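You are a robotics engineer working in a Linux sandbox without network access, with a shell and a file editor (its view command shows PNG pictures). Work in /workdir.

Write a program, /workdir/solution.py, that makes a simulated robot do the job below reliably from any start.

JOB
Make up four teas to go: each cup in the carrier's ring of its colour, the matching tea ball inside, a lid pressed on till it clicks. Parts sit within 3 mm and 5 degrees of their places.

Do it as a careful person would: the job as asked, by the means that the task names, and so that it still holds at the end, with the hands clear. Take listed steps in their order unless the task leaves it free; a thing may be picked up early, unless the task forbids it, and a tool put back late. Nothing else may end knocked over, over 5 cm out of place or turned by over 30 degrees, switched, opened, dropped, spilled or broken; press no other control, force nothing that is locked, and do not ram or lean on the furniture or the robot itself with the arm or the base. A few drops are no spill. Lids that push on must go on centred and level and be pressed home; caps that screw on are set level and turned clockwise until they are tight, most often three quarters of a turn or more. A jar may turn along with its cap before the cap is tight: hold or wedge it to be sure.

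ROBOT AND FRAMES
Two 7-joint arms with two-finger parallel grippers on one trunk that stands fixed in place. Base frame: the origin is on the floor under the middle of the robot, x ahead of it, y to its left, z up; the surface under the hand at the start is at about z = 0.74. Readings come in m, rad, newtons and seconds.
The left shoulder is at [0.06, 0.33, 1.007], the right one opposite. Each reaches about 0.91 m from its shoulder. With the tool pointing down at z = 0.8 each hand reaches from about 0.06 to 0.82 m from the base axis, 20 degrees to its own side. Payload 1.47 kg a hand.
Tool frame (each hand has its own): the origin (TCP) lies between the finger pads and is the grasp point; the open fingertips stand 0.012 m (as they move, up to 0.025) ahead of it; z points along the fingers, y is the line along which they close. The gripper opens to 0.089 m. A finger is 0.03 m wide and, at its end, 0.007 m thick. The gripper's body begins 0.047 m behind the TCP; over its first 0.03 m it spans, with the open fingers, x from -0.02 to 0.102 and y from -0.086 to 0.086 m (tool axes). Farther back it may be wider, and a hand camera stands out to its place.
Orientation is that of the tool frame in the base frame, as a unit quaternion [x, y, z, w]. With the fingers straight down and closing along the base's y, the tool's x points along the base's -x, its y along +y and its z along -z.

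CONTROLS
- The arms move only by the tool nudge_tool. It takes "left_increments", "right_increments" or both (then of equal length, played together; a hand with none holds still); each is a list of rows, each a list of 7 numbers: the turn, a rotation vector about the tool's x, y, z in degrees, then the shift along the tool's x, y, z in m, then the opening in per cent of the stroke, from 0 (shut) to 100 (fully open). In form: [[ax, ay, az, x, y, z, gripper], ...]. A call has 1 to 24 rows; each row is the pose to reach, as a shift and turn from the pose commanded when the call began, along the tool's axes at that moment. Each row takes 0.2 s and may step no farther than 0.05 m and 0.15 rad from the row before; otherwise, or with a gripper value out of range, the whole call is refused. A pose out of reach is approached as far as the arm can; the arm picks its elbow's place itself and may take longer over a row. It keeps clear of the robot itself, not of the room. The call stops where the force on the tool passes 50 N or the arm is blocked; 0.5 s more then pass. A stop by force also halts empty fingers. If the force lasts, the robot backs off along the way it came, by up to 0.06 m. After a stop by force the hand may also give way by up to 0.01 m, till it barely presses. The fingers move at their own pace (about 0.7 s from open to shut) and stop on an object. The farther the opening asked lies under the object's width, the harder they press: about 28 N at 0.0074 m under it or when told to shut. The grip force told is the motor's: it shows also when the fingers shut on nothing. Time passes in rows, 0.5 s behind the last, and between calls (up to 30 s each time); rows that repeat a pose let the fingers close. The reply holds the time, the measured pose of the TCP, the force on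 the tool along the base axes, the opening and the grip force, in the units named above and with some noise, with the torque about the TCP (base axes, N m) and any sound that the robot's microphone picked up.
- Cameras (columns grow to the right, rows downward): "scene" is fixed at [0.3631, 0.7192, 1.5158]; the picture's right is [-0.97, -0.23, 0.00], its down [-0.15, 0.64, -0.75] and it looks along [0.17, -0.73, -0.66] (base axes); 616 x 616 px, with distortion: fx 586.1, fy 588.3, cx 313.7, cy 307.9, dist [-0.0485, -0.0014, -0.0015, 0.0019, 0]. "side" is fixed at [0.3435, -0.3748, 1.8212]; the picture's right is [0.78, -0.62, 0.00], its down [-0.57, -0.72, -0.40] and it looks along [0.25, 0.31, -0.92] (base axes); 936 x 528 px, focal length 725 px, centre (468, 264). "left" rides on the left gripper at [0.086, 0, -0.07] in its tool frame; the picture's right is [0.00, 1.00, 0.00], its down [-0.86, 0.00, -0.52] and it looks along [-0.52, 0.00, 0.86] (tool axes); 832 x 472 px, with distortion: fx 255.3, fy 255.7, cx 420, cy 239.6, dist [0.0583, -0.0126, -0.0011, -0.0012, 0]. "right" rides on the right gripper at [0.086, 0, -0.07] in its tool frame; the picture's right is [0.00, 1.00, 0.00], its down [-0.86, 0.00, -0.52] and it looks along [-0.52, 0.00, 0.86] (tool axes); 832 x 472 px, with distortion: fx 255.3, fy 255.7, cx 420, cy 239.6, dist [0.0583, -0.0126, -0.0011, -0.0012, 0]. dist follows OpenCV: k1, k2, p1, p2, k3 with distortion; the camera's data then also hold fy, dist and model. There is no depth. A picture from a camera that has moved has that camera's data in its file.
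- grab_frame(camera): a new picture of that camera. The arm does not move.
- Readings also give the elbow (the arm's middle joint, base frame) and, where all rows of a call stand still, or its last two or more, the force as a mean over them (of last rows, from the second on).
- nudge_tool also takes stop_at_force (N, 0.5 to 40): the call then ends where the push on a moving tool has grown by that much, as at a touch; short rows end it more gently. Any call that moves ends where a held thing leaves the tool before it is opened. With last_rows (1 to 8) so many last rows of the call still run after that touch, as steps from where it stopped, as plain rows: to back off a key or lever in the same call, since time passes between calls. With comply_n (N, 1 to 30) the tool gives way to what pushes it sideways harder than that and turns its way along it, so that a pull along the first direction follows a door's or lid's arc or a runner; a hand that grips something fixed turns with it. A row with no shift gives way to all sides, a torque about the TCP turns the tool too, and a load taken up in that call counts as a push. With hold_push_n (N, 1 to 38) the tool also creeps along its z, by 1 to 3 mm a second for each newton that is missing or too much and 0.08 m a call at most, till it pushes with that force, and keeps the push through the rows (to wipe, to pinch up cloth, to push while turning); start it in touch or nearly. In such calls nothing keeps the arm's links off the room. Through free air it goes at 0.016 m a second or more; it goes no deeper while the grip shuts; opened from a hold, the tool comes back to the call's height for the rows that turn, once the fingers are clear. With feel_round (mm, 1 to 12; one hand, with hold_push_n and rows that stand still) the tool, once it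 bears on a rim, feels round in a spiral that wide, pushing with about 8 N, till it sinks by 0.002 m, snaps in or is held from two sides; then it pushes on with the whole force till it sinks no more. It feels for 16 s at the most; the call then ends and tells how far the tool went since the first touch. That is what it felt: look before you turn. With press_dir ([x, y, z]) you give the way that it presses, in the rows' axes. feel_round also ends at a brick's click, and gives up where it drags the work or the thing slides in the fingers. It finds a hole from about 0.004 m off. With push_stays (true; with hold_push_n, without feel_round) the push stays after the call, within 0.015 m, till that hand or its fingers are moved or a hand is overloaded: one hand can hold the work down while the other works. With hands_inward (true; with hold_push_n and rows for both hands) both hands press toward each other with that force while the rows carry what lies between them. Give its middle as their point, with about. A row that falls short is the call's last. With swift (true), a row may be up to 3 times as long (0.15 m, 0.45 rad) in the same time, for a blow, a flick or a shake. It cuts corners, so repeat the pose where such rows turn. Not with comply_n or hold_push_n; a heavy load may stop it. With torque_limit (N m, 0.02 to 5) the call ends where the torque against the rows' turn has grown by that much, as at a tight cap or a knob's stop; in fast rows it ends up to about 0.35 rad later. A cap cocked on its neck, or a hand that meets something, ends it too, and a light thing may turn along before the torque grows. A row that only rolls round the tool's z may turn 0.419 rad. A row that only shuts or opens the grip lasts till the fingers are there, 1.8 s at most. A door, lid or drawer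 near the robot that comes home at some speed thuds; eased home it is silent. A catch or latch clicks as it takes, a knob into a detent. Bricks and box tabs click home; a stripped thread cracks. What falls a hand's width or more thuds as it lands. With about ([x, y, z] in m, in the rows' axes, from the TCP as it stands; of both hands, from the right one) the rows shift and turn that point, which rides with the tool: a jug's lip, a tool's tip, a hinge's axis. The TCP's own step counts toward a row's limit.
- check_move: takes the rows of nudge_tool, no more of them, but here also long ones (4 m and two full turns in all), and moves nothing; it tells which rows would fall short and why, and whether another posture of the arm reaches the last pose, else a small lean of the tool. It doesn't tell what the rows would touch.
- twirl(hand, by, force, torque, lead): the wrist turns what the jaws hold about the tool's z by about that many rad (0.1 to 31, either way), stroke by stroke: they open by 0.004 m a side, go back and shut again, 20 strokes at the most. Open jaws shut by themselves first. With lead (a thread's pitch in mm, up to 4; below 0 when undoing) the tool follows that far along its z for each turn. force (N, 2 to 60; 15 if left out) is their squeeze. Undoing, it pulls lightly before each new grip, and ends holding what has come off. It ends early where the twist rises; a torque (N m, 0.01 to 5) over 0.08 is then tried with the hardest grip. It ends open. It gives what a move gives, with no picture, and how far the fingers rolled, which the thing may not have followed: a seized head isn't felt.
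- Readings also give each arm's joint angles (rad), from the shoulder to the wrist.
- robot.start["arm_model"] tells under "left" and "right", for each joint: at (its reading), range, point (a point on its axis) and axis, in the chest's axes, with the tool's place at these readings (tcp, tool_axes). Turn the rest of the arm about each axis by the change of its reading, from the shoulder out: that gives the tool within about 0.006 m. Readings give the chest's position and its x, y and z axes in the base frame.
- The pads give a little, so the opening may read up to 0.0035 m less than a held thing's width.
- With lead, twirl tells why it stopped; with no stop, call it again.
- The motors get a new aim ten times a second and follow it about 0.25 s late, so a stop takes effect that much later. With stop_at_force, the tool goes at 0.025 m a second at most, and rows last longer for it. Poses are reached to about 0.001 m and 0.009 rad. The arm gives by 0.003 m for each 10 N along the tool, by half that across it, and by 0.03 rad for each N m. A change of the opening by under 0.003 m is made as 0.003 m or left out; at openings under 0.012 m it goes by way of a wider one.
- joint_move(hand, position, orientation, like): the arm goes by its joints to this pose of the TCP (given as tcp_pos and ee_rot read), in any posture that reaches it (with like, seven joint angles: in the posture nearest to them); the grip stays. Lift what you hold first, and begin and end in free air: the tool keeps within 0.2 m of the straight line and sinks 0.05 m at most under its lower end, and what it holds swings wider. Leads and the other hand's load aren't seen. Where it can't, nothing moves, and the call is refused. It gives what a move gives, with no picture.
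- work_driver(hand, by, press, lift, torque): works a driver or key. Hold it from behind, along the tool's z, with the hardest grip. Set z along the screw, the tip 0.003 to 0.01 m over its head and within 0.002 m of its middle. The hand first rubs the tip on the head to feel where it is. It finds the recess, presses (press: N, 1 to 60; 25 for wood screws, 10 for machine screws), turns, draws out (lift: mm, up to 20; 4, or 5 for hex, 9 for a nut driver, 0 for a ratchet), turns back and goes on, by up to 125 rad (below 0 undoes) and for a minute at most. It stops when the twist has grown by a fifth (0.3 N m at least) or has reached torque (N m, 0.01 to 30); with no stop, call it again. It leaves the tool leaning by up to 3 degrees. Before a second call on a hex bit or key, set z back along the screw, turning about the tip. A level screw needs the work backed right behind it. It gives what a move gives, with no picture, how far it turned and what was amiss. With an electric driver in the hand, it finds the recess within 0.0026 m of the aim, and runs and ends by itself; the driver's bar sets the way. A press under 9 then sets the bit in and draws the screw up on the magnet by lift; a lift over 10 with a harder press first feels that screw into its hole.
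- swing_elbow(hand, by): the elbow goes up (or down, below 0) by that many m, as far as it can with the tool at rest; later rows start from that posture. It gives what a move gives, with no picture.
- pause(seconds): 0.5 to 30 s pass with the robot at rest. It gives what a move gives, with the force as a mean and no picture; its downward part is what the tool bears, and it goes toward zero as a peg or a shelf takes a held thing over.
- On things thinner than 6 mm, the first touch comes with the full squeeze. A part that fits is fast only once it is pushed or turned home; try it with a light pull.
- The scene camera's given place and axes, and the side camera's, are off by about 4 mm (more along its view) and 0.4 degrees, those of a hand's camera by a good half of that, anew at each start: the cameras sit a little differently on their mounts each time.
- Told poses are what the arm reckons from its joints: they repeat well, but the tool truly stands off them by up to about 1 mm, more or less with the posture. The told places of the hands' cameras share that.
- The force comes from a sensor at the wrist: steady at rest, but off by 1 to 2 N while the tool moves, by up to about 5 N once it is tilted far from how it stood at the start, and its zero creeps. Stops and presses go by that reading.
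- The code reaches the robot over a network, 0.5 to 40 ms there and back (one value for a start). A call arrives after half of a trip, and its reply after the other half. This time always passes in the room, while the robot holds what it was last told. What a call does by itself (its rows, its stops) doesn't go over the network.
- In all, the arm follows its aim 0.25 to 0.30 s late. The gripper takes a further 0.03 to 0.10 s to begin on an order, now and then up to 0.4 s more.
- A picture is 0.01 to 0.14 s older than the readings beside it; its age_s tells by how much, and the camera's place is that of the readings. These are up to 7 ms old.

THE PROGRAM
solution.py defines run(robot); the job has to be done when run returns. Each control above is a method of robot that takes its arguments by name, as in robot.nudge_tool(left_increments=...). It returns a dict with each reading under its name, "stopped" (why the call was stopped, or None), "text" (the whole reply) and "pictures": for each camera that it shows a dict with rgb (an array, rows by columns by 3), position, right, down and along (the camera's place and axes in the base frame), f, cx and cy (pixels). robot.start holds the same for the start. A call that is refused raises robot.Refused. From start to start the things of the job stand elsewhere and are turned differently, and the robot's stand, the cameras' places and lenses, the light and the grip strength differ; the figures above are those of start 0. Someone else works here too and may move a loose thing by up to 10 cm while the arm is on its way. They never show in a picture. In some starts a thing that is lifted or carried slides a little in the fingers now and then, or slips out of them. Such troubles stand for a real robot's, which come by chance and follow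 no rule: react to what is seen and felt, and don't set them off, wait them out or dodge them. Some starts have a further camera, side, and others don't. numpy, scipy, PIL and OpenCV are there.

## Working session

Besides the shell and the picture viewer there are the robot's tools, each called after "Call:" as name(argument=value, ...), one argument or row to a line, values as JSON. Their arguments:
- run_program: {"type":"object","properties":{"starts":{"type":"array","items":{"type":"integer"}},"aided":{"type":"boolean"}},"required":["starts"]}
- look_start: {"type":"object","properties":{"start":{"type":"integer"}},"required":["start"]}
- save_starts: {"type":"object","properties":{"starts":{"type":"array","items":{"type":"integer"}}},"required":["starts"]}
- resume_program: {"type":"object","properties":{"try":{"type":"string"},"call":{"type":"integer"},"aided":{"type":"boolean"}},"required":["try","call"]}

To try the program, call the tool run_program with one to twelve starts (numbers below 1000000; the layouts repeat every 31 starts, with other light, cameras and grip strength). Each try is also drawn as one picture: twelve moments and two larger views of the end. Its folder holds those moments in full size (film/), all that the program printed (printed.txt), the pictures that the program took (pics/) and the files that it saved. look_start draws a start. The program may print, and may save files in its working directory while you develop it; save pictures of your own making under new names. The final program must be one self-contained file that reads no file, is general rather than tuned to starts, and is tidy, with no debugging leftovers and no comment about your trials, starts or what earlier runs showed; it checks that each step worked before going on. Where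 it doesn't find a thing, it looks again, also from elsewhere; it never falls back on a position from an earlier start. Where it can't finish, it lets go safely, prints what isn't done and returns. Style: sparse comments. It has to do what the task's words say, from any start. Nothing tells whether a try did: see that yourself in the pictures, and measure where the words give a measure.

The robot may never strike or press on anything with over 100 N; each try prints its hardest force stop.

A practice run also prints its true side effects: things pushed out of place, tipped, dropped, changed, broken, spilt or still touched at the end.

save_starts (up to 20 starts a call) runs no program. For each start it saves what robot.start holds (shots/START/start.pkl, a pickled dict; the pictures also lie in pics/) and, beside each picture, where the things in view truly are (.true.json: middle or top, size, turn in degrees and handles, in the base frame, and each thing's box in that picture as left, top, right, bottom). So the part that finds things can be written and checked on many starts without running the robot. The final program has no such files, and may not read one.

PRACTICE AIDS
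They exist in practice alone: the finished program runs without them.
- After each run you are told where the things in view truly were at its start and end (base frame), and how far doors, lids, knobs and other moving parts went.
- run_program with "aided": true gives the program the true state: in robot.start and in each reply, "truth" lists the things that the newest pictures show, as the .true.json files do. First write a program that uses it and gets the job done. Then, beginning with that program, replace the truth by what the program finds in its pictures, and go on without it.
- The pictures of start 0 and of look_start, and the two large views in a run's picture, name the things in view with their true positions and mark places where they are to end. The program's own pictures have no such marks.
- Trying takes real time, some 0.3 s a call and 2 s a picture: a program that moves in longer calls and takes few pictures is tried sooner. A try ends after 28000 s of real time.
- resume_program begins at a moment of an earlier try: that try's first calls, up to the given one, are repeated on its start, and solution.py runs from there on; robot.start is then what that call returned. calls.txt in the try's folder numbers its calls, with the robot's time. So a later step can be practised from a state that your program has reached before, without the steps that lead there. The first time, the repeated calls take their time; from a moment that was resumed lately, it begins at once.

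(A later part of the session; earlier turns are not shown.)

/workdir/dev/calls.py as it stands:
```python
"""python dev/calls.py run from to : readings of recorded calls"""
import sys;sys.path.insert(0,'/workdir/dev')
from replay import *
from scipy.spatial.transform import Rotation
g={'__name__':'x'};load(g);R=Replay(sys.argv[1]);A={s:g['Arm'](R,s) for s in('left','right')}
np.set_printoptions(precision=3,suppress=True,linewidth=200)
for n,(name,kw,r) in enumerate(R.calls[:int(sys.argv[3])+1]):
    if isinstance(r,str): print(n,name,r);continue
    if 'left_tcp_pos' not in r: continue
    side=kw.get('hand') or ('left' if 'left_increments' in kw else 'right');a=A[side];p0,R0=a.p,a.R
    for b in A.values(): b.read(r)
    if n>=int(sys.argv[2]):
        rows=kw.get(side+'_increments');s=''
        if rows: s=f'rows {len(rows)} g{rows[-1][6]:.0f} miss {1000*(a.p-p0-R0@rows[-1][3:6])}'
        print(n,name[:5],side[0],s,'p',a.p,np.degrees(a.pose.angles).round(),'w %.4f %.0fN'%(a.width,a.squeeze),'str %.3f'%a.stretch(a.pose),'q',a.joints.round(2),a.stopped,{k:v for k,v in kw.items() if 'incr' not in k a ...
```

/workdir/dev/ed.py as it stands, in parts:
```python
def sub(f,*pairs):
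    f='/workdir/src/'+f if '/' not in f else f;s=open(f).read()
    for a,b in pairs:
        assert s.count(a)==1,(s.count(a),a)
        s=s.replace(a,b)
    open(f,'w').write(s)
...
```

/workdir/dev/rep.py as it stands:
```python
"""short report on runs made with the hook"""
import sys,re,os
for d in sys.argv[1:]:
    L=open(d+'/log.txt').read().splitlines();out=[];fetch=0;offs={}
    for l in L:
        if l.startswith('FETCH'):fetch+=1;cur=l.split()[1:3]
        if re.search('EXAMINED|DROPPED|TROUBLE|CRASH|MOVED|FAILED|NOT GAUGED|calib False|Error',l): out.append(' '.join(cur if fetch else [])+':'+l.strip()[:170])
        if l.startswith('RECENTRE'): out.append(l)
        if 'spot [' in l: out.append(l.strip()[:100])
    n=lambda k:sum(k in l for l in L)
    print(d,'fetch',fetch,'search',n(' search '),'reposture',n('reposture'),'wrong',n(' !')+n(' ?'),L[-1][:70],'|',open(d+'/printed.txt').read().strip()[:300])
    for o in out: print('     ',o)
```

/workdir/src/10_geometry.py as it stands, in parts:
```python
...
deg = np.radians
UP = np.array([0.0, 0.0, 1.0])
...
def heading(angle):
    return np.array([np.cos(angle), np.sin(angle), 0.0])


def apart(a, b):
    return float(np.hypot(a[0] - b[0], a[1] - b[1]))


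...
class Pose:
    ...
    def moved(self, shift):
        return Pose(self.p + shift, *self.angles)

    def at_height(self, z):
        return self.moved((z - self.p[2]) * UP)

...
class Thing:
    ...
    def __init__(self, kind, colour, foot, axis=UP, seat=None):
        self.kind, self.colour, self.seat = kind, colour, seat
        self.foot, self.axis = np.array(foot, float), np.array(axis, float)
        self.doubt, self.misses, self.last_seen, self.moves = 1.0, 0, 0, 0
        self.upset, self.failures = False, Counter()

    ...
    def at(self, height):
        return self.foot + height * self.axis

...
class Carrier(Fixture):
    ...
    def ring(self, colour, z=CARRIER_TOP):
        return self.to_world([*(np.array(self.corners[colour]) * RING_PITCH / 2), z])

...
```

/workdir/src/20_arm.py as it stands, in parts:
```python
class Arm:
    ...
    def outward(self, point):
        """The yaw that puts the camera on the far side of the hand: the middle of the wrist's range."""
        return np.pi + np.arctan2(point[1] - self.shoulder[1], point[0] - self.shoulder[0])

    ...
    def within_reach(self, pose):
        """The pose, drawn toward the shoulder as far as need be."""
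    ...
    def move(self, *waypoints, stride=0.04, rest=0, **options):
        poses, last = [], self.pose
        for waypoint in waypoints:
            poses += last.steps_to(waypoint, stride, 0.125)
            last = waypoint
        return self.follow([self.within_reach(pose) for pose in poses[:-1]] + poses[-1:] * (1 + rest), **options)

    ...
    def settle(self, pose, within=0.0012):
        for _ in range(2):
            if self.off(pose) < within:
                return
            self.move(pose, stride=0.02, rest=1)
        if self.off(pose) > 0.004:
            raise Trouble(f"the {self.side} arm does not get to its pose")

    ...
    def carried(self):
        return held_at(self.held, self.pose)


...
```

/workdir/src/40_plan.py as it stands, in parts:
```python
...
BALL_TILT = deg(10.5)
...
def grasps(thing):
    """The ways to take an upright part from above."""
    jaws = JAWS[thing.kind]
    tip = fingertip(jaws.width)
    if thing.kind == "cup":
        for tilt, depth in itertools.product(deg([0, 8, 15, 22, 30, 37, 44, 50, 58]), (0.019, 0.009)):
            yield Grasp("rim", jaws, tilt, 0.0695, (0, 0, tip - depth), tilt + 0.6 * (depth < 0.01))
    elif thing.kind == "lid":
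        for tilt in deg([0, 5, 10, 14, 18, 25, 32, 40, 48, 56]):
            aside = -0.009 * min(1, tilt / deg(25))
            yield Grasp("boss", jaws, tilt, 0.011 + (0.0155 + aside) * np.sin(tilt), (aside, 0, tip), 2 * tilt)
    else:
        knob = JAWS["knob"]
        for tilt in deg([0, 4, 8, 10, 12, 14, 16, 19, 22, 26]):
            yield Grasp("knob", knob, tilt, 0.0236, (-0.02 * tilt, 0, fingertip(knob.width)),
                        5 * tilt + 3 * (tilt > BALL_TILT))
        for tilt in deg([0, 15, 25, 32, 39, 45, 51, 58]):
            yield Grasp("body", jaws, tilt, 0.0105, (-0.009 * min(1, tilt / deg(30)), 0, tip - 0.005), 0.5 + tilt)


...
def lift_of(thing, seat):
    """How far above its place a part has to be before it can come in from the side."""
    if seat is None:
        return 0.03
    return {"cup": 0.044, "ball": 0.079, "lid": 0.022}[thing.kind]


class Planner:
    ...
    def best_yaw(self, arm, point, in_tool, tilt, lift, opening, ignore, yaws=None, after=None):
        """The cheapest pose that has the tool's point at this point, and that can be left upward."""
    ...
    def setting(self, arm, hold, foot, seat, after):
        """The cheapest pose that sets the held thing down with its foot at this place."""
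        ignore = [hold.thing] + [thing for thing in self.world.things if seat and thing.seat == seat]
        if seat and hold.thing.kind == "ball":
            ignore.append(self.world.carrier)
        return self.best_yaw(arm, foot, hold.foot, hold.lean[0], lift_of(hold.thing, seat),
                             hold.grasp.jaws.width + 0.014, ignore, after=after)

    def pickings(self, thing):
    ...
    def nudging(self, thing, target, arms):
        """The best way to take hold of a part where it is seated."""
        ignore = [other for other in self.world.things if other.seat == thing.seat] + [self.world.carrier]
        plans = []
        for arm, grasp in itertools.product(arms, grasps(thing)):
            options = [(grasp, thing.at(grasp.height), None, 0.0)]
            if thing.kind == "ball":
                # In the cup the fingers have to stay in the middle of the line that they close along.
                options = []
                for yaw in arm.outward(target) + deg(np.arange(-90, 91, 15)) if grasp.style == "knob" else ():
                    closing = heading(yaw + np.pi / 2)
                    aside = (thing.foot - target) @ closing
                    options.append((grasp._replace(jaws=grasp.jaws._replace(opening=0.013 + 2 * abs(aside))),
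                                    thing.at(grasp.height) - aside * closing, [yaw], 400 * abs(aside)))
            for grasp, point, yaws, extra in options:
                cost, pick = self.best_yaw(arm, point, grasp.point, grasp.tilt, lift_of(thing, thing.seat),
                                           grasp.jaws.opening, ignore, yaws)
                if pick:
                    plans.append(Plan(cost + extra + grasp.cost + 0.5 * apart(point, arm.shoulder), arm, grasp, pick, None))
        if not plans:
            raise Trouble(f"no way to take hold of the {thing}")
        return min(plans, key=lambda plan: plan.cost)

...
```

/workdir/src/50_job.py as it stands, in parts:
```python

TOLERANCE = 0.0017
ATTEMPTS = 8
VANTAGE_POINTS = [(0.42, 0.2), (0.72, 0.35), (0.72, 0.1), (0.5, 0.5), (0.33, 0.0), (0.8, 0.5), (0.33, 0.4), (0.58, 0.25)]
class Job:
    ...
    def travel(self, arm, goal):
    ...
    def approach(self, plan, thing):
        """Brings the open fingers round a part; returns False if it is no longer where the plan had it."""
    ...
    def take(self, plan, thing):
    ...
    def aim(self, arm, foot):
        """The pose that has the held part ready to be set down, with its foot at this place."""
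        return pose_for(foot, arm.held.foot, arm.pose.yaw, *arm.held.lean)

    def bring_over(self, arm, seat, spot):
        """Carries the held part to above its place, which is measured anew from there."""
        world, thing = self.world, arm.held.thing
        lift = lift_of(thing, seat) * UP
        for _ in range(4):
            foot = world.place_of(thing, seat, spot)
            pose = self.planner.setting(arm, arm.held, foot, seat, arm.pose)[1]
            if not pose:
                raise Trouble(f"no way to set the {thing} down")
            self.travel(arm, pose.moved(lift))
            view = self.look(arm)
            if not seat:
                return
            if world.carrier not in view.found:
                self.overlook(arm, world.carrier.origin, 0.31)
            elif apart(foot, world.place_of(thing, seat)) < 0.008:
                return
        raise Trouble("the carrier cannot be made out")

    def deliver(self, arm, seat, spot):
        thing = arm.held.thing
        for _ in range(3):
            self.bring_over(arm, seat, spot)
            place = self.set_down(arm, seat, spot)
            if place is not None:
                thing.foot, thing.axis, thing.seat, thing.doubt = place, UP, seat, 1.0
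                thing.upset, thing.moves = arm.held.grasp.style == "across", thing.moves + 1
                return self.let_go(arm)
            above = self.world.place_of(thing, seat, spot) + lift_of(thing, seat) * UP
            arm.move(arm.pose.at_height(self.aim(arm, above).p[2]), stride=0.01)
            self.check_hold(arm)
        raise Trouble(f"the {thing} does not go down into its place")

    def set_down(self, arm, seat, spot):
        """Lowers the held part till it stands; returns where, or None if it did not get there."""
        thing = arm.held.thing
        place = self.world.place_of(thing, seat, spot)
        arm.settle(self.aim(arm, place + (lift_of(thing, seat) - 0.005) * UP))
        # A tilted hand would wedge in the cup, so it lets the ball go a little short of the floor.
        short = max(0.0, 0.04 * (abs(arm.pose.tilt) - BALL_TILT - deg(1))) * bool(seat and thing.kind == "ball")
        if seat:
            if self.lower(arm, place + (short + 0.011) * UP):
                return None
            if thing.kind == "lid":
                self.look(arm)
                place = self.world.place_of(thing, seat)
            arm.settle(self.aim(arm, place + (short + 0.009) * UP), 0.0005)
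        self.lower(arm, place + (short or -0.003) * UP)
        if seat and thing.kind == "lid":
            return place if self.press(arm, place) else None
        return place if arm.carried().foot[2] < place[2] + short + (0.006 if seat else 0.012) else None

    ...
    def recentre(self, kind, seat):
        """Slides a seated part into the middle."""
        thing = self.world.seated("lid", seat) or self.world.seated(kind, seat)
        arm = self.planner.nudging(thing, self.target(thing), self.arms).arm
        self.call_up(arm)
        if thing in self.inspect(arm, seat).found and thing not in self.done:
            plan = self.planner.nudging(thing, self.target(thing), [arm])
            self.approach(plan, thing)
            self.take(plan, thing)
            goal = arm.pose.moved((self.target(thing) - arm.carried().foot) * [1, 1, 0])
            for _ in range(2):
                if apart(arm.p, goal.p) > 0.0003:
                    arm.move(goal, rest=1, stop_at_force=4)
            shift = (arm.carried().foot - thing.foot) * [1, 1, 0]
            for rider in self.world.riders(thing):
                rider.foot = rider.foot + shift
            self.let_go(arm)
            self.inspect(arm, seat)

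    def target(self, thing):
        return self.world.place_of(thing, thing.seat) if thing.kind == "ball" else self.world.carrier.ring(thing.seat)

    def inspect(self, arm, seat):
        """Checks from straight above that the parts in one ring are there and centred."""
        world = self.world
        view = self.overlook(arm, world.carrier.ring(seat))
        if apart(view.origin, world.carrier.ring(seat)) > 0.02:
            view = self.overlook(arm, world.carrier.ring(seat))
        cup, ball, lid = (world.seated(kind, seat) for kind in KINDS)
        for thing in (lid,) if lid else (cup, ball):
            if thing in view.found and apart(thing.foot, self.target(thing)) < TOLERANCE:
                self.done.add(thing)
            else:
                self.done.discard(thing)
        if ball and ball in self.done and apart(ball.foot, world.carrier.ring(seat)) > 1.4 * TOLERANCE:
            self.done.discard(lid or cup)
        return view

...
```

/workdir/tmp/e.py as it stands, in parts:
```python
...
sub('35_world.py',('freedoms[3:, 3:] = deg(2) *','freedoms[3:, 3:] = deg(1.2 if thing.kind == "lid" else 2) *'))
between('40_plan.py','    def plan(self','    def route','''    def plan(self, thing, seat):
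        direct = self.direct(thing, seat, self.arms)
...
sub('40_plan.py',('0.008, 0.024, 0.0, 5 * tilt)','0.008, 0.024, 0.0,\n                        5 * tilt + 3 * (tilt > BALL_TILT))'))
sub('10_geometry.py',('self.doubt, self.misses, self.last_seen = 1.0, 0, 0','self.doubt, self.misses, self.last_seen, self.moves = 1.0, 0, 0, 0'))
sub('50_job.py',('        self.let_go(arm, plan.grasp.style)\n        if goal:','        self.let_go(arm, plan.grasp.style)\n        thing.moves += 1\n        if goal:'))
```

```bash
cd /workdir && python - <<'E'
import sys;sys.path.insert(0,'dev')
from ed import *
sub('10_geometry.py',
("self.doubt, self.misses, self.last_seen, self.moves = 1.0, 0, 0, 0","self.doubt, self.misses, self.last_seen, self.moves, self.nudges = 1.0, 0, 0, 0, 0"))
sub('40_plan.py',
("deg([0, 4, 8, 10, 12, 14, 16, 19, 22, 26])","deg([0, 4, 8, 10, 11, 12, 13, 14, 16, 18, 20, 23, 26])"),
("5 * tilt + 3 * (tilt > BALL_TILT))","6 * tilt + 3 * (tilt > BALL_TILT))"),
('''        if seat and hold.thing.kind == "ball":
            ignore.append(self.world.carrier)
        return self.best_yaw(arm, foot, hold.foot, hold.lean[0], lift_of(hold.thing, seat),
                             hold.grasp.jaws.width + 0.014, ignore, after=after)
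''','''        lift = lift_of(hold.thing, seat)
        if seat and hold.thing.kind == "ball":
            # A ball need not hover straight above the cup's wide mouth.
            ignore, lift = ignore + [self.world.carrier], 0.02
        return self.best_yaw(arm, foot, hold.foot, hold.lean[0], lift, hold.grasp.jaws.width + 0.014, ignore, after=after)
'''),
('''                # In the cup the fingers have to stay in the middle of the line that they close along.
                options = []
                for yaw in arm.outward(target) + deg(np.arange(-90, 91, 15)) if grasp.style == "knob" else ():
                    closing = heading(yaw + np.pi / 2)
                    aside = (thing.foot - target) @ closing
                    options.append((grasp._replace(jaws=grasp.jaws._replace(opening=0.013 + 2 * abs(aside))),
                                    thing.at(grasp.height) - aside * closing, [yaw], 400 * abs(aside)))
            for grasp, point, yaws, extra in options:
                cost, pick = self.best_yaw(arm, point, grasp.point, grasp.tilt, lift_of(thing, thing.seat),
                                           grasp.jaws.opening, ignore, yaws)
''','''                # The fingers have to stay near the middle of the cup.
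                options, offset = [], (thing.foot - target) * [1, 1, 0]
                for yaw in arm.outward(target) + deg(np.arange(-90, 91, 15)) if grasp.style == "knob" else ():
                    closing = heading(yaw + np.pi / 2)
                    aside = offset @ closing
                    options.append((grasp._replace(jaws=grasp.jaws._replace(opening=0.013 + 2 * abs(aside))),
                                    thing.at(grasp.height) - (offset + aside * closing) / 2, [yaw], 400 * abs(aside)))
            for grasp, point, yaws, extra in options:
                cost, pick = self.best_yaw(arm, point, grasp.point, grasp.tilt, 0.04, grasp.jaws.opening, ignore, yaws)
'''))
sub('50_job.py',
("TOLERANCE = 0.0017\n","AIMED_FOR, TOLERATED = 0.0017, 0.0025\n"),
("            self.travel(arm, pose.moved(lift))\n","            self.travel(arm, arm.within_reach(pose.moved(lift)))\n"),
("            arm.move(arm.pose.at_height(self.aim(arm, above).p[2]), stride=0.01)\n","            arm.move(arm.within_reach(arm.pose.at_height(self.aim(arm, above).p[2])), stride=0.01)\n"),
("        arm.settle(self.aim(arm, place + (lift_of(thing, seat) - 0.005) * UP))\n","        arm.settle(arm.within_reach(self.aim(arm, place + (lift_of(thing, seat) - 0.005) * UP)))\n"),
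('''            plan = self.planner.nudging(thing, self.target(thing), [arm])
            self.approach(plan, thing)
            self.take(plan, thing)
            goal = arm.pose.moved((self.target(thing) - arm.carried().foot) * [1, 1, 0])
            for _ in range(2):
                if apart(arm.p, goal.p) > 0.0003:
                    arm.move(goal, rest=1, stop_at_force=4)
''','''            plan = self.planner.nudging(thing, self.target(thing), [arm])
            thing.nudges += 1
            self.approach(plan, thing)
            self.take(plan, thing)
            for _ in range(3):
                error = (self.target(thing) - arm.carried().foot) * [1, 1, 0]
                if np.linalg.norm(error) > 0.0004:
                    arm.move(arm.pose.moved(error), rest=1, stop_at_force=4)
'''),
('''            if thing in view.found and apart(thing.foot, self.target(thing)) < TOLERANCE:
''','''            if thing in view.found and apart(thing.foot, self.target(thing)) < (TOLERATED if thing.nudges else AIMED_FOR):
'''),
("world.carrier.ring(seat)) > 1.4 * TOLERANCE:","world.carrier.ring(seat)) > TOLERATED:"))
E
grep -n TOLERANCE src/*.py; ./build.sh hook; cat dev/data.py | head -40
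```

```text
1720 solution.py
import json,glob,sys,os,pickle,numpy as np,cv2
from PIL import Image
exec(''.join(open(f).read() for f in sorted(glob.glob('/workdir/src/*.py'))),globals())
NAME={v:k for k,v in COLOURS.items()}
START=pickle.load(open('/workdir/shots/0/start.pkl','rb'))
class FakeRobot: start=START
def setarm(a,p,R,w):
    a.p=np.array(p);a.R=np.array(R);a.width=w
    a.pose=Pose(a.p,np.arctan2(-a.R[0,1],a.R[1,1]),np.arctan2(a.R[2,0],-a.R[2,2]),-np.arcsin(a.R[2,1]))
    a.elbow=a.shoulder+[0,0,0.3]
def fake_arms():
    A={s:Arm(FakeRobot,s) for s in ('left','right')}
    for a in A.values(): park(a)
    return A
def park(a):
    p=np.array([0.44,a.sign*0.46,0.99]);setarm(a,p,Pose(p,a.outward(p)).R,0.08)
def picture(f):
    d=json.load(open(f[:-4]+'.json'));d['rgb']=np.array(Image.open(f).convert('RGB'));return d
def looks(run):
    L=[json.loads(l) for l in open(run+'/looks.jsonl')]
    F=[f for f in sorted(glob.glob(run+'/pics/*.png')) if '/000_' not in f and 'scene' not in f]
    assert len(F)==len(L),(len(F),len(L))
    for l,f in zip(L,F): l['file']=f
    return L
def view_of(l,A):
    a=A[l['side']];o=[b for b in A.values() if b is not a][0];park(o);setarm(a,l['p'],l['R'],l['width'])
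    return View(picture(l['file']),a,o)
def truth_of(T):
    things=[];car=card=None
    for t in T:
        n=t['name'].split();c=np.array(t['centre'])
        if 'carrier' in n: car=Carrier(c[0],c[1],deg(t['yaw']+90),{RED:(1,1),YELLOW:(1,-1),GREEN:(-1,1),BLUE:(-1,-1)})
        elif 'leaflet' in n: card=Card(c[0]-0.0965,c[1],deg(t['yaw']+90))
        elif n[-1] in HEIGHT:
            x=Thing(n[-1],NAME.get(n[0],WHITE),c-UP*HEIGHT[n[-1]]/2);x.tilt=t['tilt']
            if t['tilt']==0:x.foot[2]=t['foot_top_z'][0]
            things.append(x)
    return things,car,card
PAL=np.array([(90,60,30),(255,255,255),(255,0,0),(0,200,0),(0,80,255),(255,230,0),(0,0,0)],np.uint8)
def draw(v,outs,im=None,col=(255,0,255),k=1):
```

Call:
run_program(
  starts=[135,166,112,124,125,126,127,128,129,130,131,132],
)

```text
start 135: the program ran to its end; ended at 430 s after 296 calls; force stops 0; side effects: none; picture: runs/023_start135/film.png
truly, at the start (base frame, m): red cup middle [0.582, -0.42, 0.776], turned 41.0 degrees; red tea ball middle [0.617, 0.363, 0.754], turned -37.0 degrees; yellow cup middle [0.744, 0.232, 0.776], turned 81.0 degrees; yellow tea ball middle [0.498, -0.063, 0.754], turned -55.0 degrees; green cup middle [0.656, -0.147, 0.776], turned 120.0 degrees; green tea ball middle [0.721, 0.302, 0.754], turned 42.0 degrees; blue cup middle [0.426, 0.094, 0.776], turned -87.0 degrees; blue tea ball middle [0.42, -0.257, 0.754], turned -23.0 degrees; cup lid middle [0.509, 0.337, 0.751], turned 135.0 degrees; cup lid middle [0.606, -0.274, 0.751], turned 163.0 degrees; cup lid middle [0.744, 0.454, 0.751], turned -5.0 degrees; cup lid middle [0.845, -0.246, 0.751], turned 33.0 degrees; cup carrier middle [0.705, 0.05, 0.758], turned -90.0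 degrees
truly, at the end (base frame, m): red cup middle [0.754, 0.099, 0.78], turned 77.0 degrees; red tea ball middle [0.754, 0.099, 0.763], turned -46.0 degrees; yellow cup middle [0.753, 0.003, 0.78], turned 52.0 degrees; yellow tea ball middle [0.753, 0.004, 0.763], turned -58.0 degrees; green cup middle [0.658, 0.098, 0.78], turned 121.0 degrees; green tea ball middle [0.658, 0.098, 0.763], turned 37.0 degrees; blue cup middle [0.657, 0.002, 0.78], turned -97.0 degrees; blue tea ball middle [0.658, 0.001, 0.763], turned -19.0 degrees; cup lid middle [0.754, 0.099, 0.821], turned 130.0 degrees; cup lid middle [0.657, 0.002, 0.821], turned 170.0 degrees; cup lid middle [0.658, 0.098, 0.821], turned -6.0 degrees; cup lid middle [0.753, 0.003, 0.821], turned 35.0 degrees

start 166: the program ran to its end; ended at 513 s after 328 calls; force stops 0; side effects: none; picture: runs/023_start166/film.png
truly, at the start (base frame, m): red cup middle [0.582, -0.42, 0.776], turned 41.0 degrees; red tea ball middle [0.617, 0.363, 0.754], turned -37.0 degrees; yellow cup middle [0.744, 0.232, 0.776], turned 81.0 degrees; yellow tea ball middle [0.498, -0.063, 0.754], turned -55.0 degrees; green cup middle [0.656, -0.147, 0.776], turned 120.0 degrees; green tea ball middle [0.721, 0.302, 0.754], turned 42.0 degrees; blue cup middle [0.426, 0.094, 0.776], turned -87.0 degrees; blue tea ball middle [0.42, -0.257, 0.754], turned -23.0 degrees; cup lid middle [0.509, 0.337, 0.751], turned 135.0 degrees; cup lid middle [0.606, -0.274, 0.751], turned 163.0 degrees; cup lid middle [0.744, 0.454, 0.751], turned -5.0 degrees; cup lid middle [0.845, -0.246, 0.751], turned 33.0 degrees; cup carrier middle [0.705, 0.05, 0.758], turned -90.0 degrees
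truly, at the end (base frame, m): red cup middle [0.754, 0.099, 0.78], turned 82.0 degrees; red tea ball middle [0.755, 0.098, 0.763], turned -44.0 degrees; yellow cup middle [0.753, 0.003, 0.78], turned 51.0 degrees; yellow tea ball middle [0.75, 0.001, 0.763], turned -55.0 degrees; green cup middle [0.657, 0.097, 0.78], turned 121.0 degrees; green tea ball middle [0.658, 0.097, 0.763], turned 38.0 degrees; blue cup middle [0.657, 0.001, 0.78], turned -98.0 degrees; blue tea ball middle [0.658, 0.001, 0.763], turned -20.0 degrees; cup lid middle [0.754, 0.099, 0.821], turned 115.0 degrees; cup lid middle [0.657, 0.001, 0.821], turned 171.0 degrees; cup lid middle [0.657, 0.097, 0.821], turned -6.0 degrees; cup lid middle [0.753, 0.003, 0.821], turned 35.0 degrees
yellow ball: the fingers met something on their way to the yellow ball
yellow ball: the fingers met something on their way to the yellow ball
yellow ball: the fingers met something on their way to the yellow ball
yellow ball: the fingers met something on their way to the yellow ball
yellow ball: the fingers met something on their way to the yellow ball
yellow ball: the fingers met something on their way to the yellow ball
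yellow ball: the fingers met something on their way to the yellow ball
not done: the ball of the yellow tea

start 112: the program ran to its end; ended at 450 s after 298 calls; force stops 0; side effects: none; picture: runs/023_start112/film.png
truly, at the start (base frame, m): red cup middle [0.405, 0.063, 0.776], turned -46.0 degrees; red tea ball middle [0.511, 0.148, 0.754], turned 18.0 degrees; yellow cup middle [0.7, 0.225, 0.776], turned 18.0 degrees; yellow tea ball middle [0.758, -0.111, 0.754], turned -139.0 degrees; green cup middle [0.643, -0.249, 0.776], turned 83.0 degrees; green tea ball middle [0.679, 0.318, 0.754], turned -119.0 degrees; blue cup middle [0.53, 0.248, 0.776], turned 19.0 degrees; blue tea ball middle [0.563, -0.341, 0.754], turned 71.0 degrees; cup lid middle [0.346, 0.284, 0.751], turned 131.0 degrees; cup lid middle [0.357, -0.103, 0.751], turned -73.0 degrees; cup lid middle [0.681, 0.427, 0.751], turned 22.0 degrees; cup lid middle [0.37, -0.285, 0.751], turned 140.0 degrees; cup carrier middle [0.605, 0.0, 0.758], turned -90.0 degrees
truly, at the end (base frame, m): red cup middle [0.653, 0.049, 0.78], turned -48.0 degrees; red tea ball middle [0.654, 0.048, 0.763], turned 15.0 degrees; yellow cup middle [0.653, -0.048, 0.78], turned -6.0 degrees; yellow tea ball middle [0.654, -0.048, 0.763], turned -131.0 degrees; green cup middle [0.557, 0.047, 0.78], turned 97.0 degrees; green tea ball middle [0.558, 0.048, 0.763], turned -131.0 degrees; blue cup middle [0.558, -0.049, 0.78], turned -7.0 degrees; blue tea ball middle [0.559, -0.048, 0.763], turned 71.0 degrees; cup lid middle [0.557, 0.047, 0.821], turned 125.0 degrees; cup lid middle [0.653, 0.049, 0.821], turned -73.0 degrees; cup lid middle [0.558, -0.049, 0.821],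 turned 5.0 degrees; cup lid middle [0.653, -0.048, 0.821], turned 143.0 degrees

start 124: the program ran to its end; ended at 496 s after 341 calls; force stops 0; side effects: none; picture: runs/023_start124/film.png
truly, at the start (base frame, m): red cup middle [0.669, -0.268, 0.776], turned -21.0 degrees; red tea ball middle [0.44, 0.236, 0.754], turned -98.0 degrees; yellow cup middle [0.478, -0.023, 0.776], turned -119.0 degrees; yellow tea ball middle [0.81, -0.438, 0.754], turned 157.0 degrees; green cup middle [0.833, -0.098, 0.776], turned -167.0 degrees; green tea ball middle [0.355, 0.208, 0.754], turned 143.0 degrees; blue cup middle [0.449, 0.141, 0.776], turned -112.0 degrees; blue tea ball middle [0.415, -0.173, 0.754], turned -81.0 degrees; cup lid middle [0.754, 0.338, 0.751], turned 12.0 degrees; cup lid middle [0.54, -0.338, 0.751], turned -71.0 degrees; cup lid middle [0.562, 0.111, 0.751], turned -91.0 degrees; cup lid middle [0.662, -0.392, 0.751], turned -99.0 degrees; cup carrier middle [0.655, -0.05, 0.758], turned -90.0 degrees
truly, at the end (base frame, m): red cup middle [0.704, -0.001, 0.78], turned -15.0 degrees; red tea ball middle [0.704, -0.001, 0.763], turned -95.0 degrees; yellow cup middle [0.705, -0.098, 0.78], turned -125.0 degrees; yellow tea ball middle [0.704, -0.097, 0.763], turned 166.0 degrees; green cup middle [0.605, -0.002, 0.78], turned -165.0 degrees; green tea ball middle [0.606, -0.002, 0.763], turned 124.0 degrees; blue cup middle [0.608, -0.098, 0.78], turned -125.0 degrees; blue tea ball middle [0.606, -0.099, 0.763], turned -84.0 degrees; cup lid middle [0.605, -0.002, 0.821], turned 9.0 degrees; cup lid middle [0.705, -0.098, 0.821], turned -65.0 degrees; cup lid middle [0.704, -0.001, 0.821], turned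 -91.0 degrees; cup lid middle [0.608, -0.098, 0.821], turned -90.0 degrees
blue lid: the lid slipped out

start 125: the program ran to its end; ended at 456 s after 299 calls; force stops 0; side effects: none; picture: runs/023_start125/film.png
truly, at the start (base frame, m): red cup middle [0.406, -0.098, 0.776], turned 79.0 degrees; red tea ball middle [0.644, 0.164, 0.754], turned -23.0 degrees; yellow cup middle [0.741, 0.271, 0.776], turned 56.0 degrees; yellow tea ball middle [0.772, -0.244, 0.754], turned 59.0 degrees; green cup middle [0.512, -0.282, 0.776], turned -4.0 degrees; green tea ball middle [0.802, 0.045, 0.754], turned -40.0 degrees; blue cup middle [0.446, 0.023, 0.776], turned 164.0 degrees; blue tea ball middle [0.7, -0.341, 0.754], turned 75.0 degrees; cup lid middle [0.757, 0.172, 0.751], turned -96.0 degrees; cup lid middle [0.623, -0.431, 0.751], turned -119.0 degrees; cup lid middle [0.485, 0.198, 0.751], turned 56.0 degrees; cup lid middle [0.822, -0.092, 0.751], turned -76.0 degrees; cup carrier middle [0.655, 0.0, 0.758], turned -90.0 degrees
truly, at the end (base frame, m): red cup middle [0.703, 0.047, 0.78], turned 89.0 degrees; red tea ball middle [0.703, 0.047, 0.763], turned -32.0 degrees; yellow cup middle [0.702, -0.048, 0.78], turned 23.0 degrees; yellow tea ball middle [0.702, -0.049, 0.763], turned 59.0 degrees; green cup middle [0.608, 0.047, 0.78], turned 9.0 degrees; green tea ball middle [0.608, 0.047, 0.763], turned -37.0 degrees; blue cup middle [0.607, -0.048, 0.78], turned 167.0 degrees; blue tea ball middle [0.607, -0.047, 0.763], turned 87.0 degrees; cup lid middle [0.703, 0.047, 0.821], turned -92.0 degrees; cup lid middle [0.607, -0.048, 0.821], turned -112.0 degrees; cup lid middle [0.608, 0.047, 0.821], turned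 61.0 degrees; cup lid middle [0.702, -0.048, 0.821], turned -76.0 degrees

start 126: the program ran to its end; ended at 365 s after 246 calls; force stops 0; side effects: none; picture: runs/023_start126/film.png
truly, at the start (base frame, m): red cup middle [0.449, -0.049, 0.776], turned -131.0 degrees; red tea ball middle [0.386, 0.212, 0.754], turned -83.0 degrees; yellow cup middle [0.613, 0.5, 0.776], turned -170.0 degrees; yellow tea ball middle [0.58, -0.116, 0.754], turned 143.0 degrees; green cup middle [0.68, -0.282, 0.776], turned 82.0 degrees; green tea ball middle [0.414, 0.423, 0.754], turned -96.0 degrees; blue cup middle [0.664, 0.304, 0.776], turned -77.0 degrees; blue tea ball middle [0.563, -0.178, 0.754], turned -6.0 degrees; cup lid middle [0.528, 0.604, 0.751], turned 61.0 degrees; cup lid middle [0.441, 0.091, 0.751], turned -157.0 degrees; cup lid middle [0.872, 0.465, 0.751], turned -147.0 degrees; cup lid middle [0.748, -0.056, 0.751], turned 114.0 degrees; cup carrier middle [0.655, 0.15, 0.758], turned -90.0 degrees
truly, at the end (base frame, m): red cup middle [0.517, 0.115, 0.766], turned -177.0 degrees; red tea ball middle [0.386, 0.212, 0.754], turned -83.0 degrees; yellow cup middle [0.703, 0.102, 0.78], turned -176.0 degrees; yellow tea ball middle [0.704, 0.102, 0.763], turned 168.0 degrees; green cup middle [0.606, 0.198, 0.78], turned 115.0 degrees; green tea ball middle [0.605, 0.199, 0.763], turned -111.0 degrees; blue cup middle [0.608, 0.102, 0.78], turned -112.0 degrees; blue tea ball middle [0.607, 0.101, 0.763], turned 1.0 degrees; cup lid middle [0.528, 0.604, 0.751], turned 61.0 degrees; cup lid middle [0.606, 0.198, 0.821], turned -153.0 degrees; cup lid middle [0.608, 0.102, 0.821], turned -146.0 degrees; cup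 lid middle [0.703, 0.102, 0.821], turned 120.0 degrees
red cup: the red cup slipped out
red cup: there is no way to take it
red cup: there is no way to take it
red cup: there is no way to take it
red cup: there is no way to take it
red cup: there is no way to take it
red cup: there is no way to take it
not done: the cup of the red tea
not done: the ball of the red tea
not done: the lid of the red tea

start 127: the program ran to its end; ended at 455 s after 302 calls; force stops 0; side effects: none; picture: runs/023_start127/film.png
truly, at the start (base frame, m): red cup middle [0.408, -0.272, 0.776], turned 82.0 degrees; red tea ball middle [0.569, 0.375, 0.754], turned 90.0 degrees; yellow cup middle [0.359, 0.027, 0.776], turned 131.0 degrees; yellow tea ball middle [0.903, -0.182, 0.754], turned 47.0 degrees; green cup middle [0.556, -0.235, 0.776], turned -102.0 degrees; green tea ball middle [0.631, 0.383, 0.754], turned 118.0 degrees; blue cup middle [0.45, 0.393, 0.776], turned 22.0 degrees; blue tea ball middle [0.551, -0.39, 0.754], turned 38.0 degrees; cup lid middle [0.444, 0.129, 0.751], turned 106.0 degrees; cup lid middle [0.777, -0.386, 0.751], turned -11.0 degrees; cup lid middle [0.593, 0.244, 0.751], turned 97.0 degrees; cup lid middle [0.677, -0.244, 0.751], turned 130.0 degrees; cup carrier middle [0.605, 0.0, 0.758], turned -90.0 degrees
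truly, at the end (base frame, m): red cup middle [0.653, 0.048, 0.78], turned 85.0 degrees; red tea ball middle [0.653, 0.047, 0.763], turned 89.0 degrees; yellow cup middle [0.654, -0.047, 0.78], turned 121.0 degrees; yellow tea ball middle [0.655, -0.047, 0.763], turned 5.0 degrees; green cup middle [0.557, 0.048, 0.78], turned -90.0 degrees; green tea ball middle [0.558, 0.048, 0.763], turned 113.0 degrees; blue cup middle [0.558, -0.049, 0.78], turned -26.0 degrees; blue tea ball middle [0.558, -0.048, 0.763], turned 43.0 degrees; cup lid middle [0.557, 0.048, 0.821], turned 104.0 degrees; cup lid middle [0.558, -0.049, 0.821], turned -9.0 degrees; cup lid middle [0.653, 0.048, 0.821], turned 96.0 degrees; cup lid middle [0.654, -0.047, 0.821], turned 132.0 degrees

start 128: the program ran to its end; ended at 430 s after 300 calls; force stops 0; side effects: none; picture: runs/023_start128/film.png
truly, at the start (base frame, m): red cup middle [0.341, 0.078, 0.776], turned 154.0 degrees; red tea ball middle [0.761, 0.307, 0.754], turned 143.0 degrees; yellow cup middle [0.441, 0.333, 0.776], turned 91.0 degrees; yellow tea ball middle [0.586, 0.0, 0.754], turned -179.0 degrees; green cup middle [0.295, -0.074, 0.776], turned -72.0 degrees; green tea ball middle [0.581, 0.286, 0.754], turned -168.0 degrees; blue cup middle [0.656, 0.562, 0.776], turned -11.0 degrees; blue tea ball middle [0.764, 0.005, 0.754], turned 93.0 degrees; cup lid middle [0.538, 0.446, 0.751], turned 73.0 degrees; cup lid middle [0.617, -0.103, 0.751], turned -94.0 degrees; cup lid middle [0.688, 0.43, 0.751], turned 14.0 degrees; cup lid middle [0.75, -0.147, 0.751], turned -98.0 degrees; cup carrier middle [0.605, 0.15, 0.758], turned -90.0 degrees
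truly, at the end (base frame, m): red cup middle [0.653, 0.197, 0.78], turned 154.0 degrees; red tea ball middle [0.654, 0.198, 0.763], turned 149.0 degrees; yellow cup middle [0.654, 0.102, 0.78], turned 55.0 degrees; yellow tea ball middle [0.654, 0.102, 0.763], turned 176.0 degrees; green cup middle [0.557, 0.197, 0.78], turned -58.0 degrees; green tea ball middle [0.558, 0.198, 0.763], turned -150.0 degrees; blue cup middle [0.557, 0.102, 0.78], turned -73.0 degrees; blue tea ball middle [0.558, 0.102, 0.763], turned 86.0 degrees; cup lid middle [0.557, 0.197, 0.821], turned 60.0 degrees; cup lid middle [0.654, 0.102, 0.821], turned -92.0 degrees; cup lid middle [0.653, 0.197, 0.821], turned 8.0 degrees; cup lid middle [0.557, 0.102, 0.821], turned -102.0 degrees

start 129: the program ran to its end; ended at 437 s after 288 calls; force stops 0; side effects: none; picture: runs/023_start129/film.png
truly, at the start (base frame, m): red cup middle [0.698, 0.169, 0.776], turned -68.0 degrees; red tea ball middle [0.582, 0.15, 0.754], turned -107.0 degrees; yellow cup middle [0.372, 0.359, 0.776], turned 124.0 degrees; yellow tea ball middle [0.731, -0.227, 0.754], turned 33.0 degrees; green cup middle [0.744, -0.152, 0.776], turned 107.0 degrees; green tea ball middle [0.532, 0.151, 0.754], turned 39.0 degrees; blue cup middle [0.556, 0.298, 0.776], turned -52.0 degrees; blue tea ball middle [0.694, -0.38, 0.754], turned -160.0 degrees; cup lid middle [0.717, 0.316, 0.751], turned -60.0 degrees; cup lid middle [0.623, -0.269, 0.751], turned 97.0 degrees; cup lid middle [0.482, 0.455, 0.751], turned 56.0 degrees; cup lid middle [0.627, -0.463, 0.751], turned 126.0 degrees; cup carrier middle [0.605, 0.0, 0.758], turned -90.0 degrees
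truly, at the end (base frame, m): red cup middle [0.654, 0.047, 0.78], turned -64.0 degrees; red tea ball middle [0.655, 0.047, 0.763], turned -114.0 degrees; yellow cup middle [0.653, -0.047, 0.78], turned 71.0 degrees; yellow tea ball middle [0.654, -0.047, 0.763], turned 34.0 degrees; green cup middle [0.557, 0.048, 0.78], turned 114.0 degrees; green tea ball middle [0.557, 0.049, 0.763], turned 31.0 degrees; blue cup middle [0.558, -0.048, 0.78], turned -87.0 degrees; blue tea ball middle [0.558, -0.049, 0.763], turned -156.0 degrees; cup lid middle [0.654, 0.047, 0.821], turned -71.0 degrees; cup lid middle [0.653, -0.047, 0.821], turned 101.0 degrees; cup lid middle [0.557, 0.048, 0.821], turned 40.0 degrees; cup lid middle [0.558, -0.048, 0.821], turned 137.0 degrees

start 130: the program ran to its end; ended at 442 s after 304 calls; force stops 0; side effects: none; picture: runs/023_start130/film.png
truly, at the start (base frame, m): red cup middle [0.609, -0.176, 0.776], turned 59.0 degrees; red tea ball middle [0.529, 0.076, 0.754], turned 90.0 degrees; yellow cup middle [0.741, 0.385, 0.776], turned -124.0 degrees; yellow tea ball middle [0.568, 0.023, 0.754], turned -125.0 degrees; green cup middle [0.733, -0.142, 0.776], turned -160.0 degrees; green tea ball middle [0.542, 0.121, 0.754], turned 91.0 degrees; blue cup middle [0.75, 0.508, 0.776], turned -66.0 degrees; blue tea ball middle [0.81, -0.356, 0.754], turned 11.0 degrees; cup lid middle [0.627, 0.271, 0.751], turned -16.0 degrees; cup lid middle [0.661, -0.292, 0.751], turned 9.0 degrees; cup lid middle [0.822, 0.27, 0.751], turned -52.0 degrees; cup lid middle [0.884, -0.261, 0.751], turned 101.0 degrees; cup carrier middle [0.705, 0.05, 0.758], turned -90.0 degrees
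truly, at the end (base frame, m): red cup middle [0.752, 0.098, 0.78], turned 62.0 degrees; red tea ball middle [0.753, 0.097, 0.763], turned 145.0 degrees; yellow cup middle [0.754, 0.003, 0.78], turned -130.0 degrees; yellow tea ball middle [0.754, 0.003, 0.763], turned -125.0 degrees; green cup middle [0.656, 0.099, 0.78], turned -158.0 degrees; green tea ball middle [0.657, 0.099, 0.763], turned 93.0 degrees; blue cup middle [0.658, 0.002, 0.78], turned -79.0 degrees; blue tea ball middle [0.657, 0.002, 0.763], turned 15.0 degrees; cup lid middle [0.656, 0.099, 0.821], turned -16.0 degrees; cup lid middle [0.658, 0.002, 0.821], turned 21.0 degrees; cup lid middle [0.752, 0.098, 0.821], turned -54.0 degrees; cup lid middle [0.754, 0.003, 0.821], turned 110.0 degrees

start 131: the program ran to its end; ended at 428 s after 290 calls; force stops 0; side effects: none; picture: runs/023_start131/film.png
truly, at the start (base frame, m): red cup middle [0.395, -0.216, 0.776], turned 169.0 degrees; red tea ball middle [0.535, 0.292, 0.754], turned 92.0 degrees; yellow cup middle [0.618, 0.447, 0.776], turned -131.0 degrees; yellow tea ball middle [0.46, -0.342, 0.754], turned 54.0 degrees; green cup middle [0.623, -0.079, 0.776], turned 18.0 degrees; green tea ball middle [0.757, 0.312, 0.754], turned -11.0 degrees; blue cup middle [0.44, 0.118, 0.776], turned 140.0 degrees; blue tea ball middle [0.649, -0.163, 0.754], turned -141.0 degrees; cup lid middle [0.45, 0.265, 0.751], turned -135.0 degrees; cup lid middle [0.556, -0.21, 0.751], turned 106.0 degrees; cup lid middle [0.654, 0.283, 0.751], turned -17.0 degrees; cup lid middle [0.452, -0.126, 0.751], turned 180.0 degrees; cup carrier middle [0.605, 0.1, 0.758], turned -90.0 degrees
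truly, at the end (base frame, m): red cup middle [0.652, 0.147, 0.78], turned -179.0 degrees; red tea ball middle [0.652, 0.147, 0.763], turned 96.0 degrees; yellow cup middle [0.652, 0.052, 0.78], turned 177.0 degrees; yellow tea ball middle [0.653, 0.052, 0.763], turned 60.0 degrees; green cup middle [0.559, 0.148, 0.78], turned 23.0 degrees; green tea ball middle [0.558, 0.147, 0.763], turned -16.0 degrees; blue cup middle [0.557, 0.052, 0.78], turned 125.0 degrees; blue tea ball middle [0.557, 0.052, 0.763], turned -134.0 degrees; cup lid middle [0.559, 0.148, 0.821], turned -131.0 degrees; cup lid middle [0.557, 0.052, 0.821], turned 115.0 degrees; cup lid middle [0.652, 0.147, 0.821], turned -13.0 degrees; cup lid middle [0.652, 0.052, 0.821], turned -172.0 degrees

start 132: the program ran to its end; ended at 449 s after 301 calls; force stops 0; side effects: none; picture: runs/023_start132/film.png
truly, at the start (base frame, m): red cup middle [0.435, 0.054, 0.776], turned 114.0 degrees; red tea ball middle [0.448, 0.448, 0.754], turned 73.0 degrees; yellow cup middle [0.553, 0.203, 0.776], turned 22.0 degrees; yellow tea ball middle [0.425, -0.025, 0.754], turned 94.0 degrees; green cup middle [0.658, -0.191, 0.776], turned 94.0 degrees; green tea ball middle [0.789, 0.299, 0.754], turned 109.0 degrees; blue cup middle [0.402, 0.181, 0.776], turned -62.0 degrees; blue tea ball middle [0.632, -0.376, 0.754], turned -17.0 degrees; cup lid middle [0.636, 0.352, 0.751], turned 118.0 degrees; cup lid middle [0.462, -0.154, 0.751], turned 96.0 degrees; cup lid middle [0.677, 0.182, 0.751], turned 22.0 degrees; cup lid middle [0.423, -0.368, 0.751], turned -24.0 degrees; cup carrier middle [0.605, 0.0, 0.758], turned -90.0 degrees
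truly, at the end (base frame, m): red cup middle [0.654, 0.048, 0.78], turned 111.0 degrees; red tea ball middle [0.654, 0.047, 0.763], turned 60.0 degrees; yellow cup middle [0.654, -0.048, 0.78], turned 4.0 degrees; yellow tea ball middle [0.654, -0.048, 0.763], turned 94.0 degrees; green cup middle [0.558, 0.048, 0.78], turned 103.0 degrees; green tea ball middle [0.559, 0.047, 0.763], turned 97.0 degrees; blue cup middle [0.559, -0.048, 0.78], turned -76.0 degrees; blue tea ball middle [0.559, -0.049, 0.763], turned -17.0 degrees; cup lid middle [0.558, 0.048, 0.821], turned 116.0 degrees; cup lid middle [0.654, -0.048, 0.821], turned 97.0 degrees; cup lid middle [0.654, 0.048, 0.821], turned 25.0 degrees; cup lid middle [0.559, -0.048, 0.821], turned -19.0 degrees
```

```bash
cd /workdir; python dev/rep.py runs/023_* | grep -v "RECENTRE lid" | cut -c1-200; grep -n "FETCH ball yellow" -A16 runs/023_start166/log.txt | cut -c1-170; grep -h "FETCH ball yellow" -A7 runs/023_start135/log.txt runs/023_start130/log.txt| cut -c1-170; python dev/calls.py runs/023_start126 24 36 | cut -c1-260
```

```text
runs/023_start112 fetch 12 search 0 reposture 0 wrong 0 END calls 298 robot s 450 real s 669 cpu 18 | 
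      RECENTRE cup blue call 95
runs/023_start124 fetch 14 search 5 reposture 1 wrong 0 END calls 341 robot s 496 real s 735 cpu 30 | blue lid: the lid slipped out
      cup yellow:MOVED/UNSEEN
      RECENTRE cup yellow call 78
      RECENTRE ball green call 180
      RECENTRE cup blue call 209
      lid blue:TROUBLE the lid slipped out call 299
      lid blue:EXAMINED #311 True lid mid [ 0.648 -0.355  0.751] lean 0 az 0 seat None true None
runs/023_start125 fetch 13 search 0 reposture 2 wrong 0 END calls 299 robot s 456 real s 686 cpu 22 | 
      plan green ball [0.803 0.045] left body tilt 25>25 cost 3.78 spot [0.65 0.19 0.74]
runs/023_start126 fetch 18 search 0 reposture 2 wrong 0 END calls 246 robot s 365 real s 529 cpu 18 | red cup: the red cup slipped out
red cup: there is no way to take it
red cup: there is no way to take it
red cup: there is no way to take it
red cup: there is no way to take it
red cup: there is no way to take it
red cup: there is no way to take it
not done: the cup of the red tea
not done: the ball
      cup red:MOVED/UNSEEN
      cup red:TROUBLE the red cup slipped out call 38
      cup red:EXAMINED #50 True red cup mid [0.518 0.114 0.766] lean 83 az 98 seat None true None
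      cup red:TROUBLE there is no way to take it call 50
      cup red:TROUBLE there is no way to take it call 51
      cup red:TROUBLE there is no way to take it call 105
      cup red:TROUBLE there is no way to take it call 106
      cup red:TROUBLE there is no way to take it call 106
      cup red:TROUBLE there is no way to take it call 106
      plan lid [0.874 0.468] left boss tilt 32>32 cost 2.46 spot [0.74 0.43 0.74]
runs/023_start127 fetch 14 search 0 reposture 3 wrong 0 END calls 302 robot s 455 real s 661 cpu 18 | 
      cup red:MOVED/UNSEEN
      plan yellow ball [ 0.905 -0.182] right body tilt 51>51 cost 7.24 spot [ 0.68 -0.35  0.74]
runs/023_start128 fetch 13 search 2 reposture 2 wrong 0 END calls 300 robot s 430 real s 644 cpu 21 | 
      RECENTRE cup red call 48
      RECENTRE cup red call 121
      plan blue ball [0.762 0.005] left body tilt 25>25 cost 2.27 spot [ 0.56 -0.02  0.74]
runs/023_start129 fetch 12 search 4 reposture 3 wrong 0 END calls 287 robot s 437 real s 641 cpu 19 | 
      :TROUBLE joint_move was refused: it found no way there; nothing moved call 27
runs/023_start130 fetch 15 search 5 reposture 4 wrong 0 END calls 304 robot s 442 real s 664 cpu 25 | 
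      cup yellow:MOVED/UNSEEN
      cup yellow:MOVED/UNSEEN
      plan lid [ 0.883 -0.26 ] right boss tilt 32>32 cost 3.16 spot [ 0.74 -0.23  0.74]
runs/023_start131 fetch 12 search 8 reposture 2 wrong 0 END calls 290 robot s 428 real s 636 cpu 22 | 
runs/023_start132 fetch 12 search 0 reposture 4 wrong 0 END calls 301 robot s 449 real s 644 cpu 17 | 
      RECENTRE ball blue call 172
runs/023_start135 fetch 12 search 0 reposture 1 wrong 0 END calls 296 robot s 430 real s 655 cpu 20 | 
runs/023_start166 fetch 12 search 0 reposture 1 wrong 0 END calls 328 robot s 513 real s 754 cpu 22 | yellow ball: the fingers met something on their way to the yellow ball
yellow ball: the fingers met something on their way to the yellow ball
yellow ball: the fingers met something on their way to the yellow ball
yellow ball: the fingers met something on their way to the yellow ball
yellow ball: the
      RECENTRE ball yellow call 135
      ball yellow:TROUBLE the fingers met something on their way to the yellow ball call 139
      RECENTRE ball yellow call 141
      ball yellow:TROUBLE the fingers met something on their way to the yellow ball call 145
      RECENTRE ball yellow call 147
      ball yellow:TROUBLE the fingers met something on their way to the yellow ball call 151
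      RECENTRE ball yellow call 187
      ball blue:TROUBLE the fingers met something on their way to the yellow ball call 191
      RECENTRE ball yellow call 193
      ball blue:TROUBLE the fingers met something on their way to the yellow ball call 198
      RECENTRE ball yellow call 200
      ball blue:TROUBLE the fingers met something on their way to the yellow ball call 204
      RECENTRE ball yellow call 207
      ball blue:TROUBLE the fingers met something on their way to the yellow ball call 211
45:FETCH ball yellow call 117 t=184
46-  plan yellow ball [ 0.499 -0.063] right knob tilt 12>12 cost 4.86 spot None
47-    #120 approach r n=444
48-    #122 approach r n=444
49-    #126 bring_over r n=444 car held foot[-9.4 0.0 48.7] lev[12.  0.]
50-    #135 inspect r n=444 car cup off[0.7 1.0] ball off[-1.9 -0.7]
51-RECENTRE ball yellow call 135
52-    #137 inspect r n=444 car cup off[0.7 1.0] ball off[-1.9 -0.8]
53-  plan yellow ball [0.751 0.002] right knob tilt 13>13 cost 5.21 spot None
54-TROUBLE the fingers met something on their way to the yellow ball call 139
55-RECENTRE ball yellow call 141
56-    #143 inspect r n=444 car cup off[0.0 0.9] ball off[-3.1 -1.0]
57-  plan yellow ball [0.75  0.002] right knob tilt 12>12 cost 5.14 spot None
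58-TROUBLE the fingers met something on their way to the yellow ball call 145
59-RECENTRE ball yellow call 147
60-    #149 inspect r n=444 car cup off[0.1 0.8] ball off[-3.0 -1.1]
61-  plan yellow ball [0.75  0.002] right knob tilt 12>12 cost 5.12 spot None
FETCH ball yellow call 115 t=177
  plan yellow ball [ 0.498 -0.063] right knob tilt 12>12 cost 4.87 spot None
    #118 approach r n=444
    #120 approach r n=444
    #124 bring_over r n=444 car held foot[-8.7 -0.0 48.6] lev[12.  0.]
    #133 inspect r n=444 car ball off[0.0 2.4] cup off[-0.0 1.5]
FETCH ball green call 133 t=206
  plan green ball [0.721 0.302] left knob tilt 0>0 cost 0.35 spot None
--
FETCH ball yellow call 138 t=216
  plan yellow ball [0.567 0.023] left knob tilt 12>12 cost 4.88 spot None
    #140 approach l n=444 car cup off[0.6 -0.1]
    #142 approach l n=444 car cup off[0.5 -0.0]
    #146 bring_over l n=444 car held foot[-8.7 0.1 47.9] lev[12.  0.]
    #155 inspect l n=444 car ball off[0.6 0.4] cup off[0.6 0.5]
FETCH ball green call 155 t=241
  plan green ball [0.541 0.121] left knob tilt 0>0 cost 0.27 spot None
24 nudge r rows 12 g100 miss [ 0.188 -0.097 -0.   ] p [0.623 0.092 0.902] [284.  -0.   0.] w 0.0889 0N str 0.645 q [ 0.55  1.07  0.31  0.61 -0.27  1.49 -1.1 ] None 
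26 nudge r rows 20 g100 miss [-0.9  0.2  0.9] p [ 0.579 -0.57   0.991] [155.   0.  -0.] w 0.0889 0N str 0.545 q [-0.26  0.34 -0.22  1.55  0.08  1.26 -0.05] None 
27 nudge l rows 17 g90 miss [-1.125  0.016 -0.683] p [ 0.443 -0.042  0.852] [136.  -0.  -0.] w 0.0802 0N str 0.468 q [ 0.31  0.39  0.5   1.93 -0.24  0.88  0.17] None 
29 pause r  p [ 0.579 -0.57   0.991] [155.   0.  -0.] w 0.0889 0N str 0.545 q [-0.26  0.34 -0.22  1.55  0.08  1.26 -0.05] None {'seconds': 1.0}
30 nudge l rows 6 g100 miss [ 0.437 -0.046 -0.051] p [ 0.407 -0.007  0.897] [136.  18.   0.] w 0.0889 0N str 0.350 q [ 0.2  -0.04  0.57  2.41  0.05  0.45 -0.04] None 
32 nudge l rows 5 g90 miss [-0.703 -0.522  0.542] p [ 0.449 -0.05   0.853] [136.  -0.  -0.] w 0.0802 0N str 0.477 q [ 0.27  0.43  0.56  1.89 -0.28  0.9   0.19] None 
34 nudge l rows 5 g90 miss [ 0.637  0.522 -0.158] p [ 0.45  -0.049  0.812] [136.   0.   0.] w 0.0802 0N str 0.471 q [ 0.3   0.5   0.52  1.92 -0.34  0.81  0.23] None {'stop_at_force': 4}
36 nudge l rows 3 g57 miss [0.1 0.1 1.4] p [ 0.45  -0.049  0.813] [136.   0.   0.] w 0.0551 8N str 0.471 q [ 0.3   0.5   0.52  1.91 -0.34  0.82  0.23] None 
```

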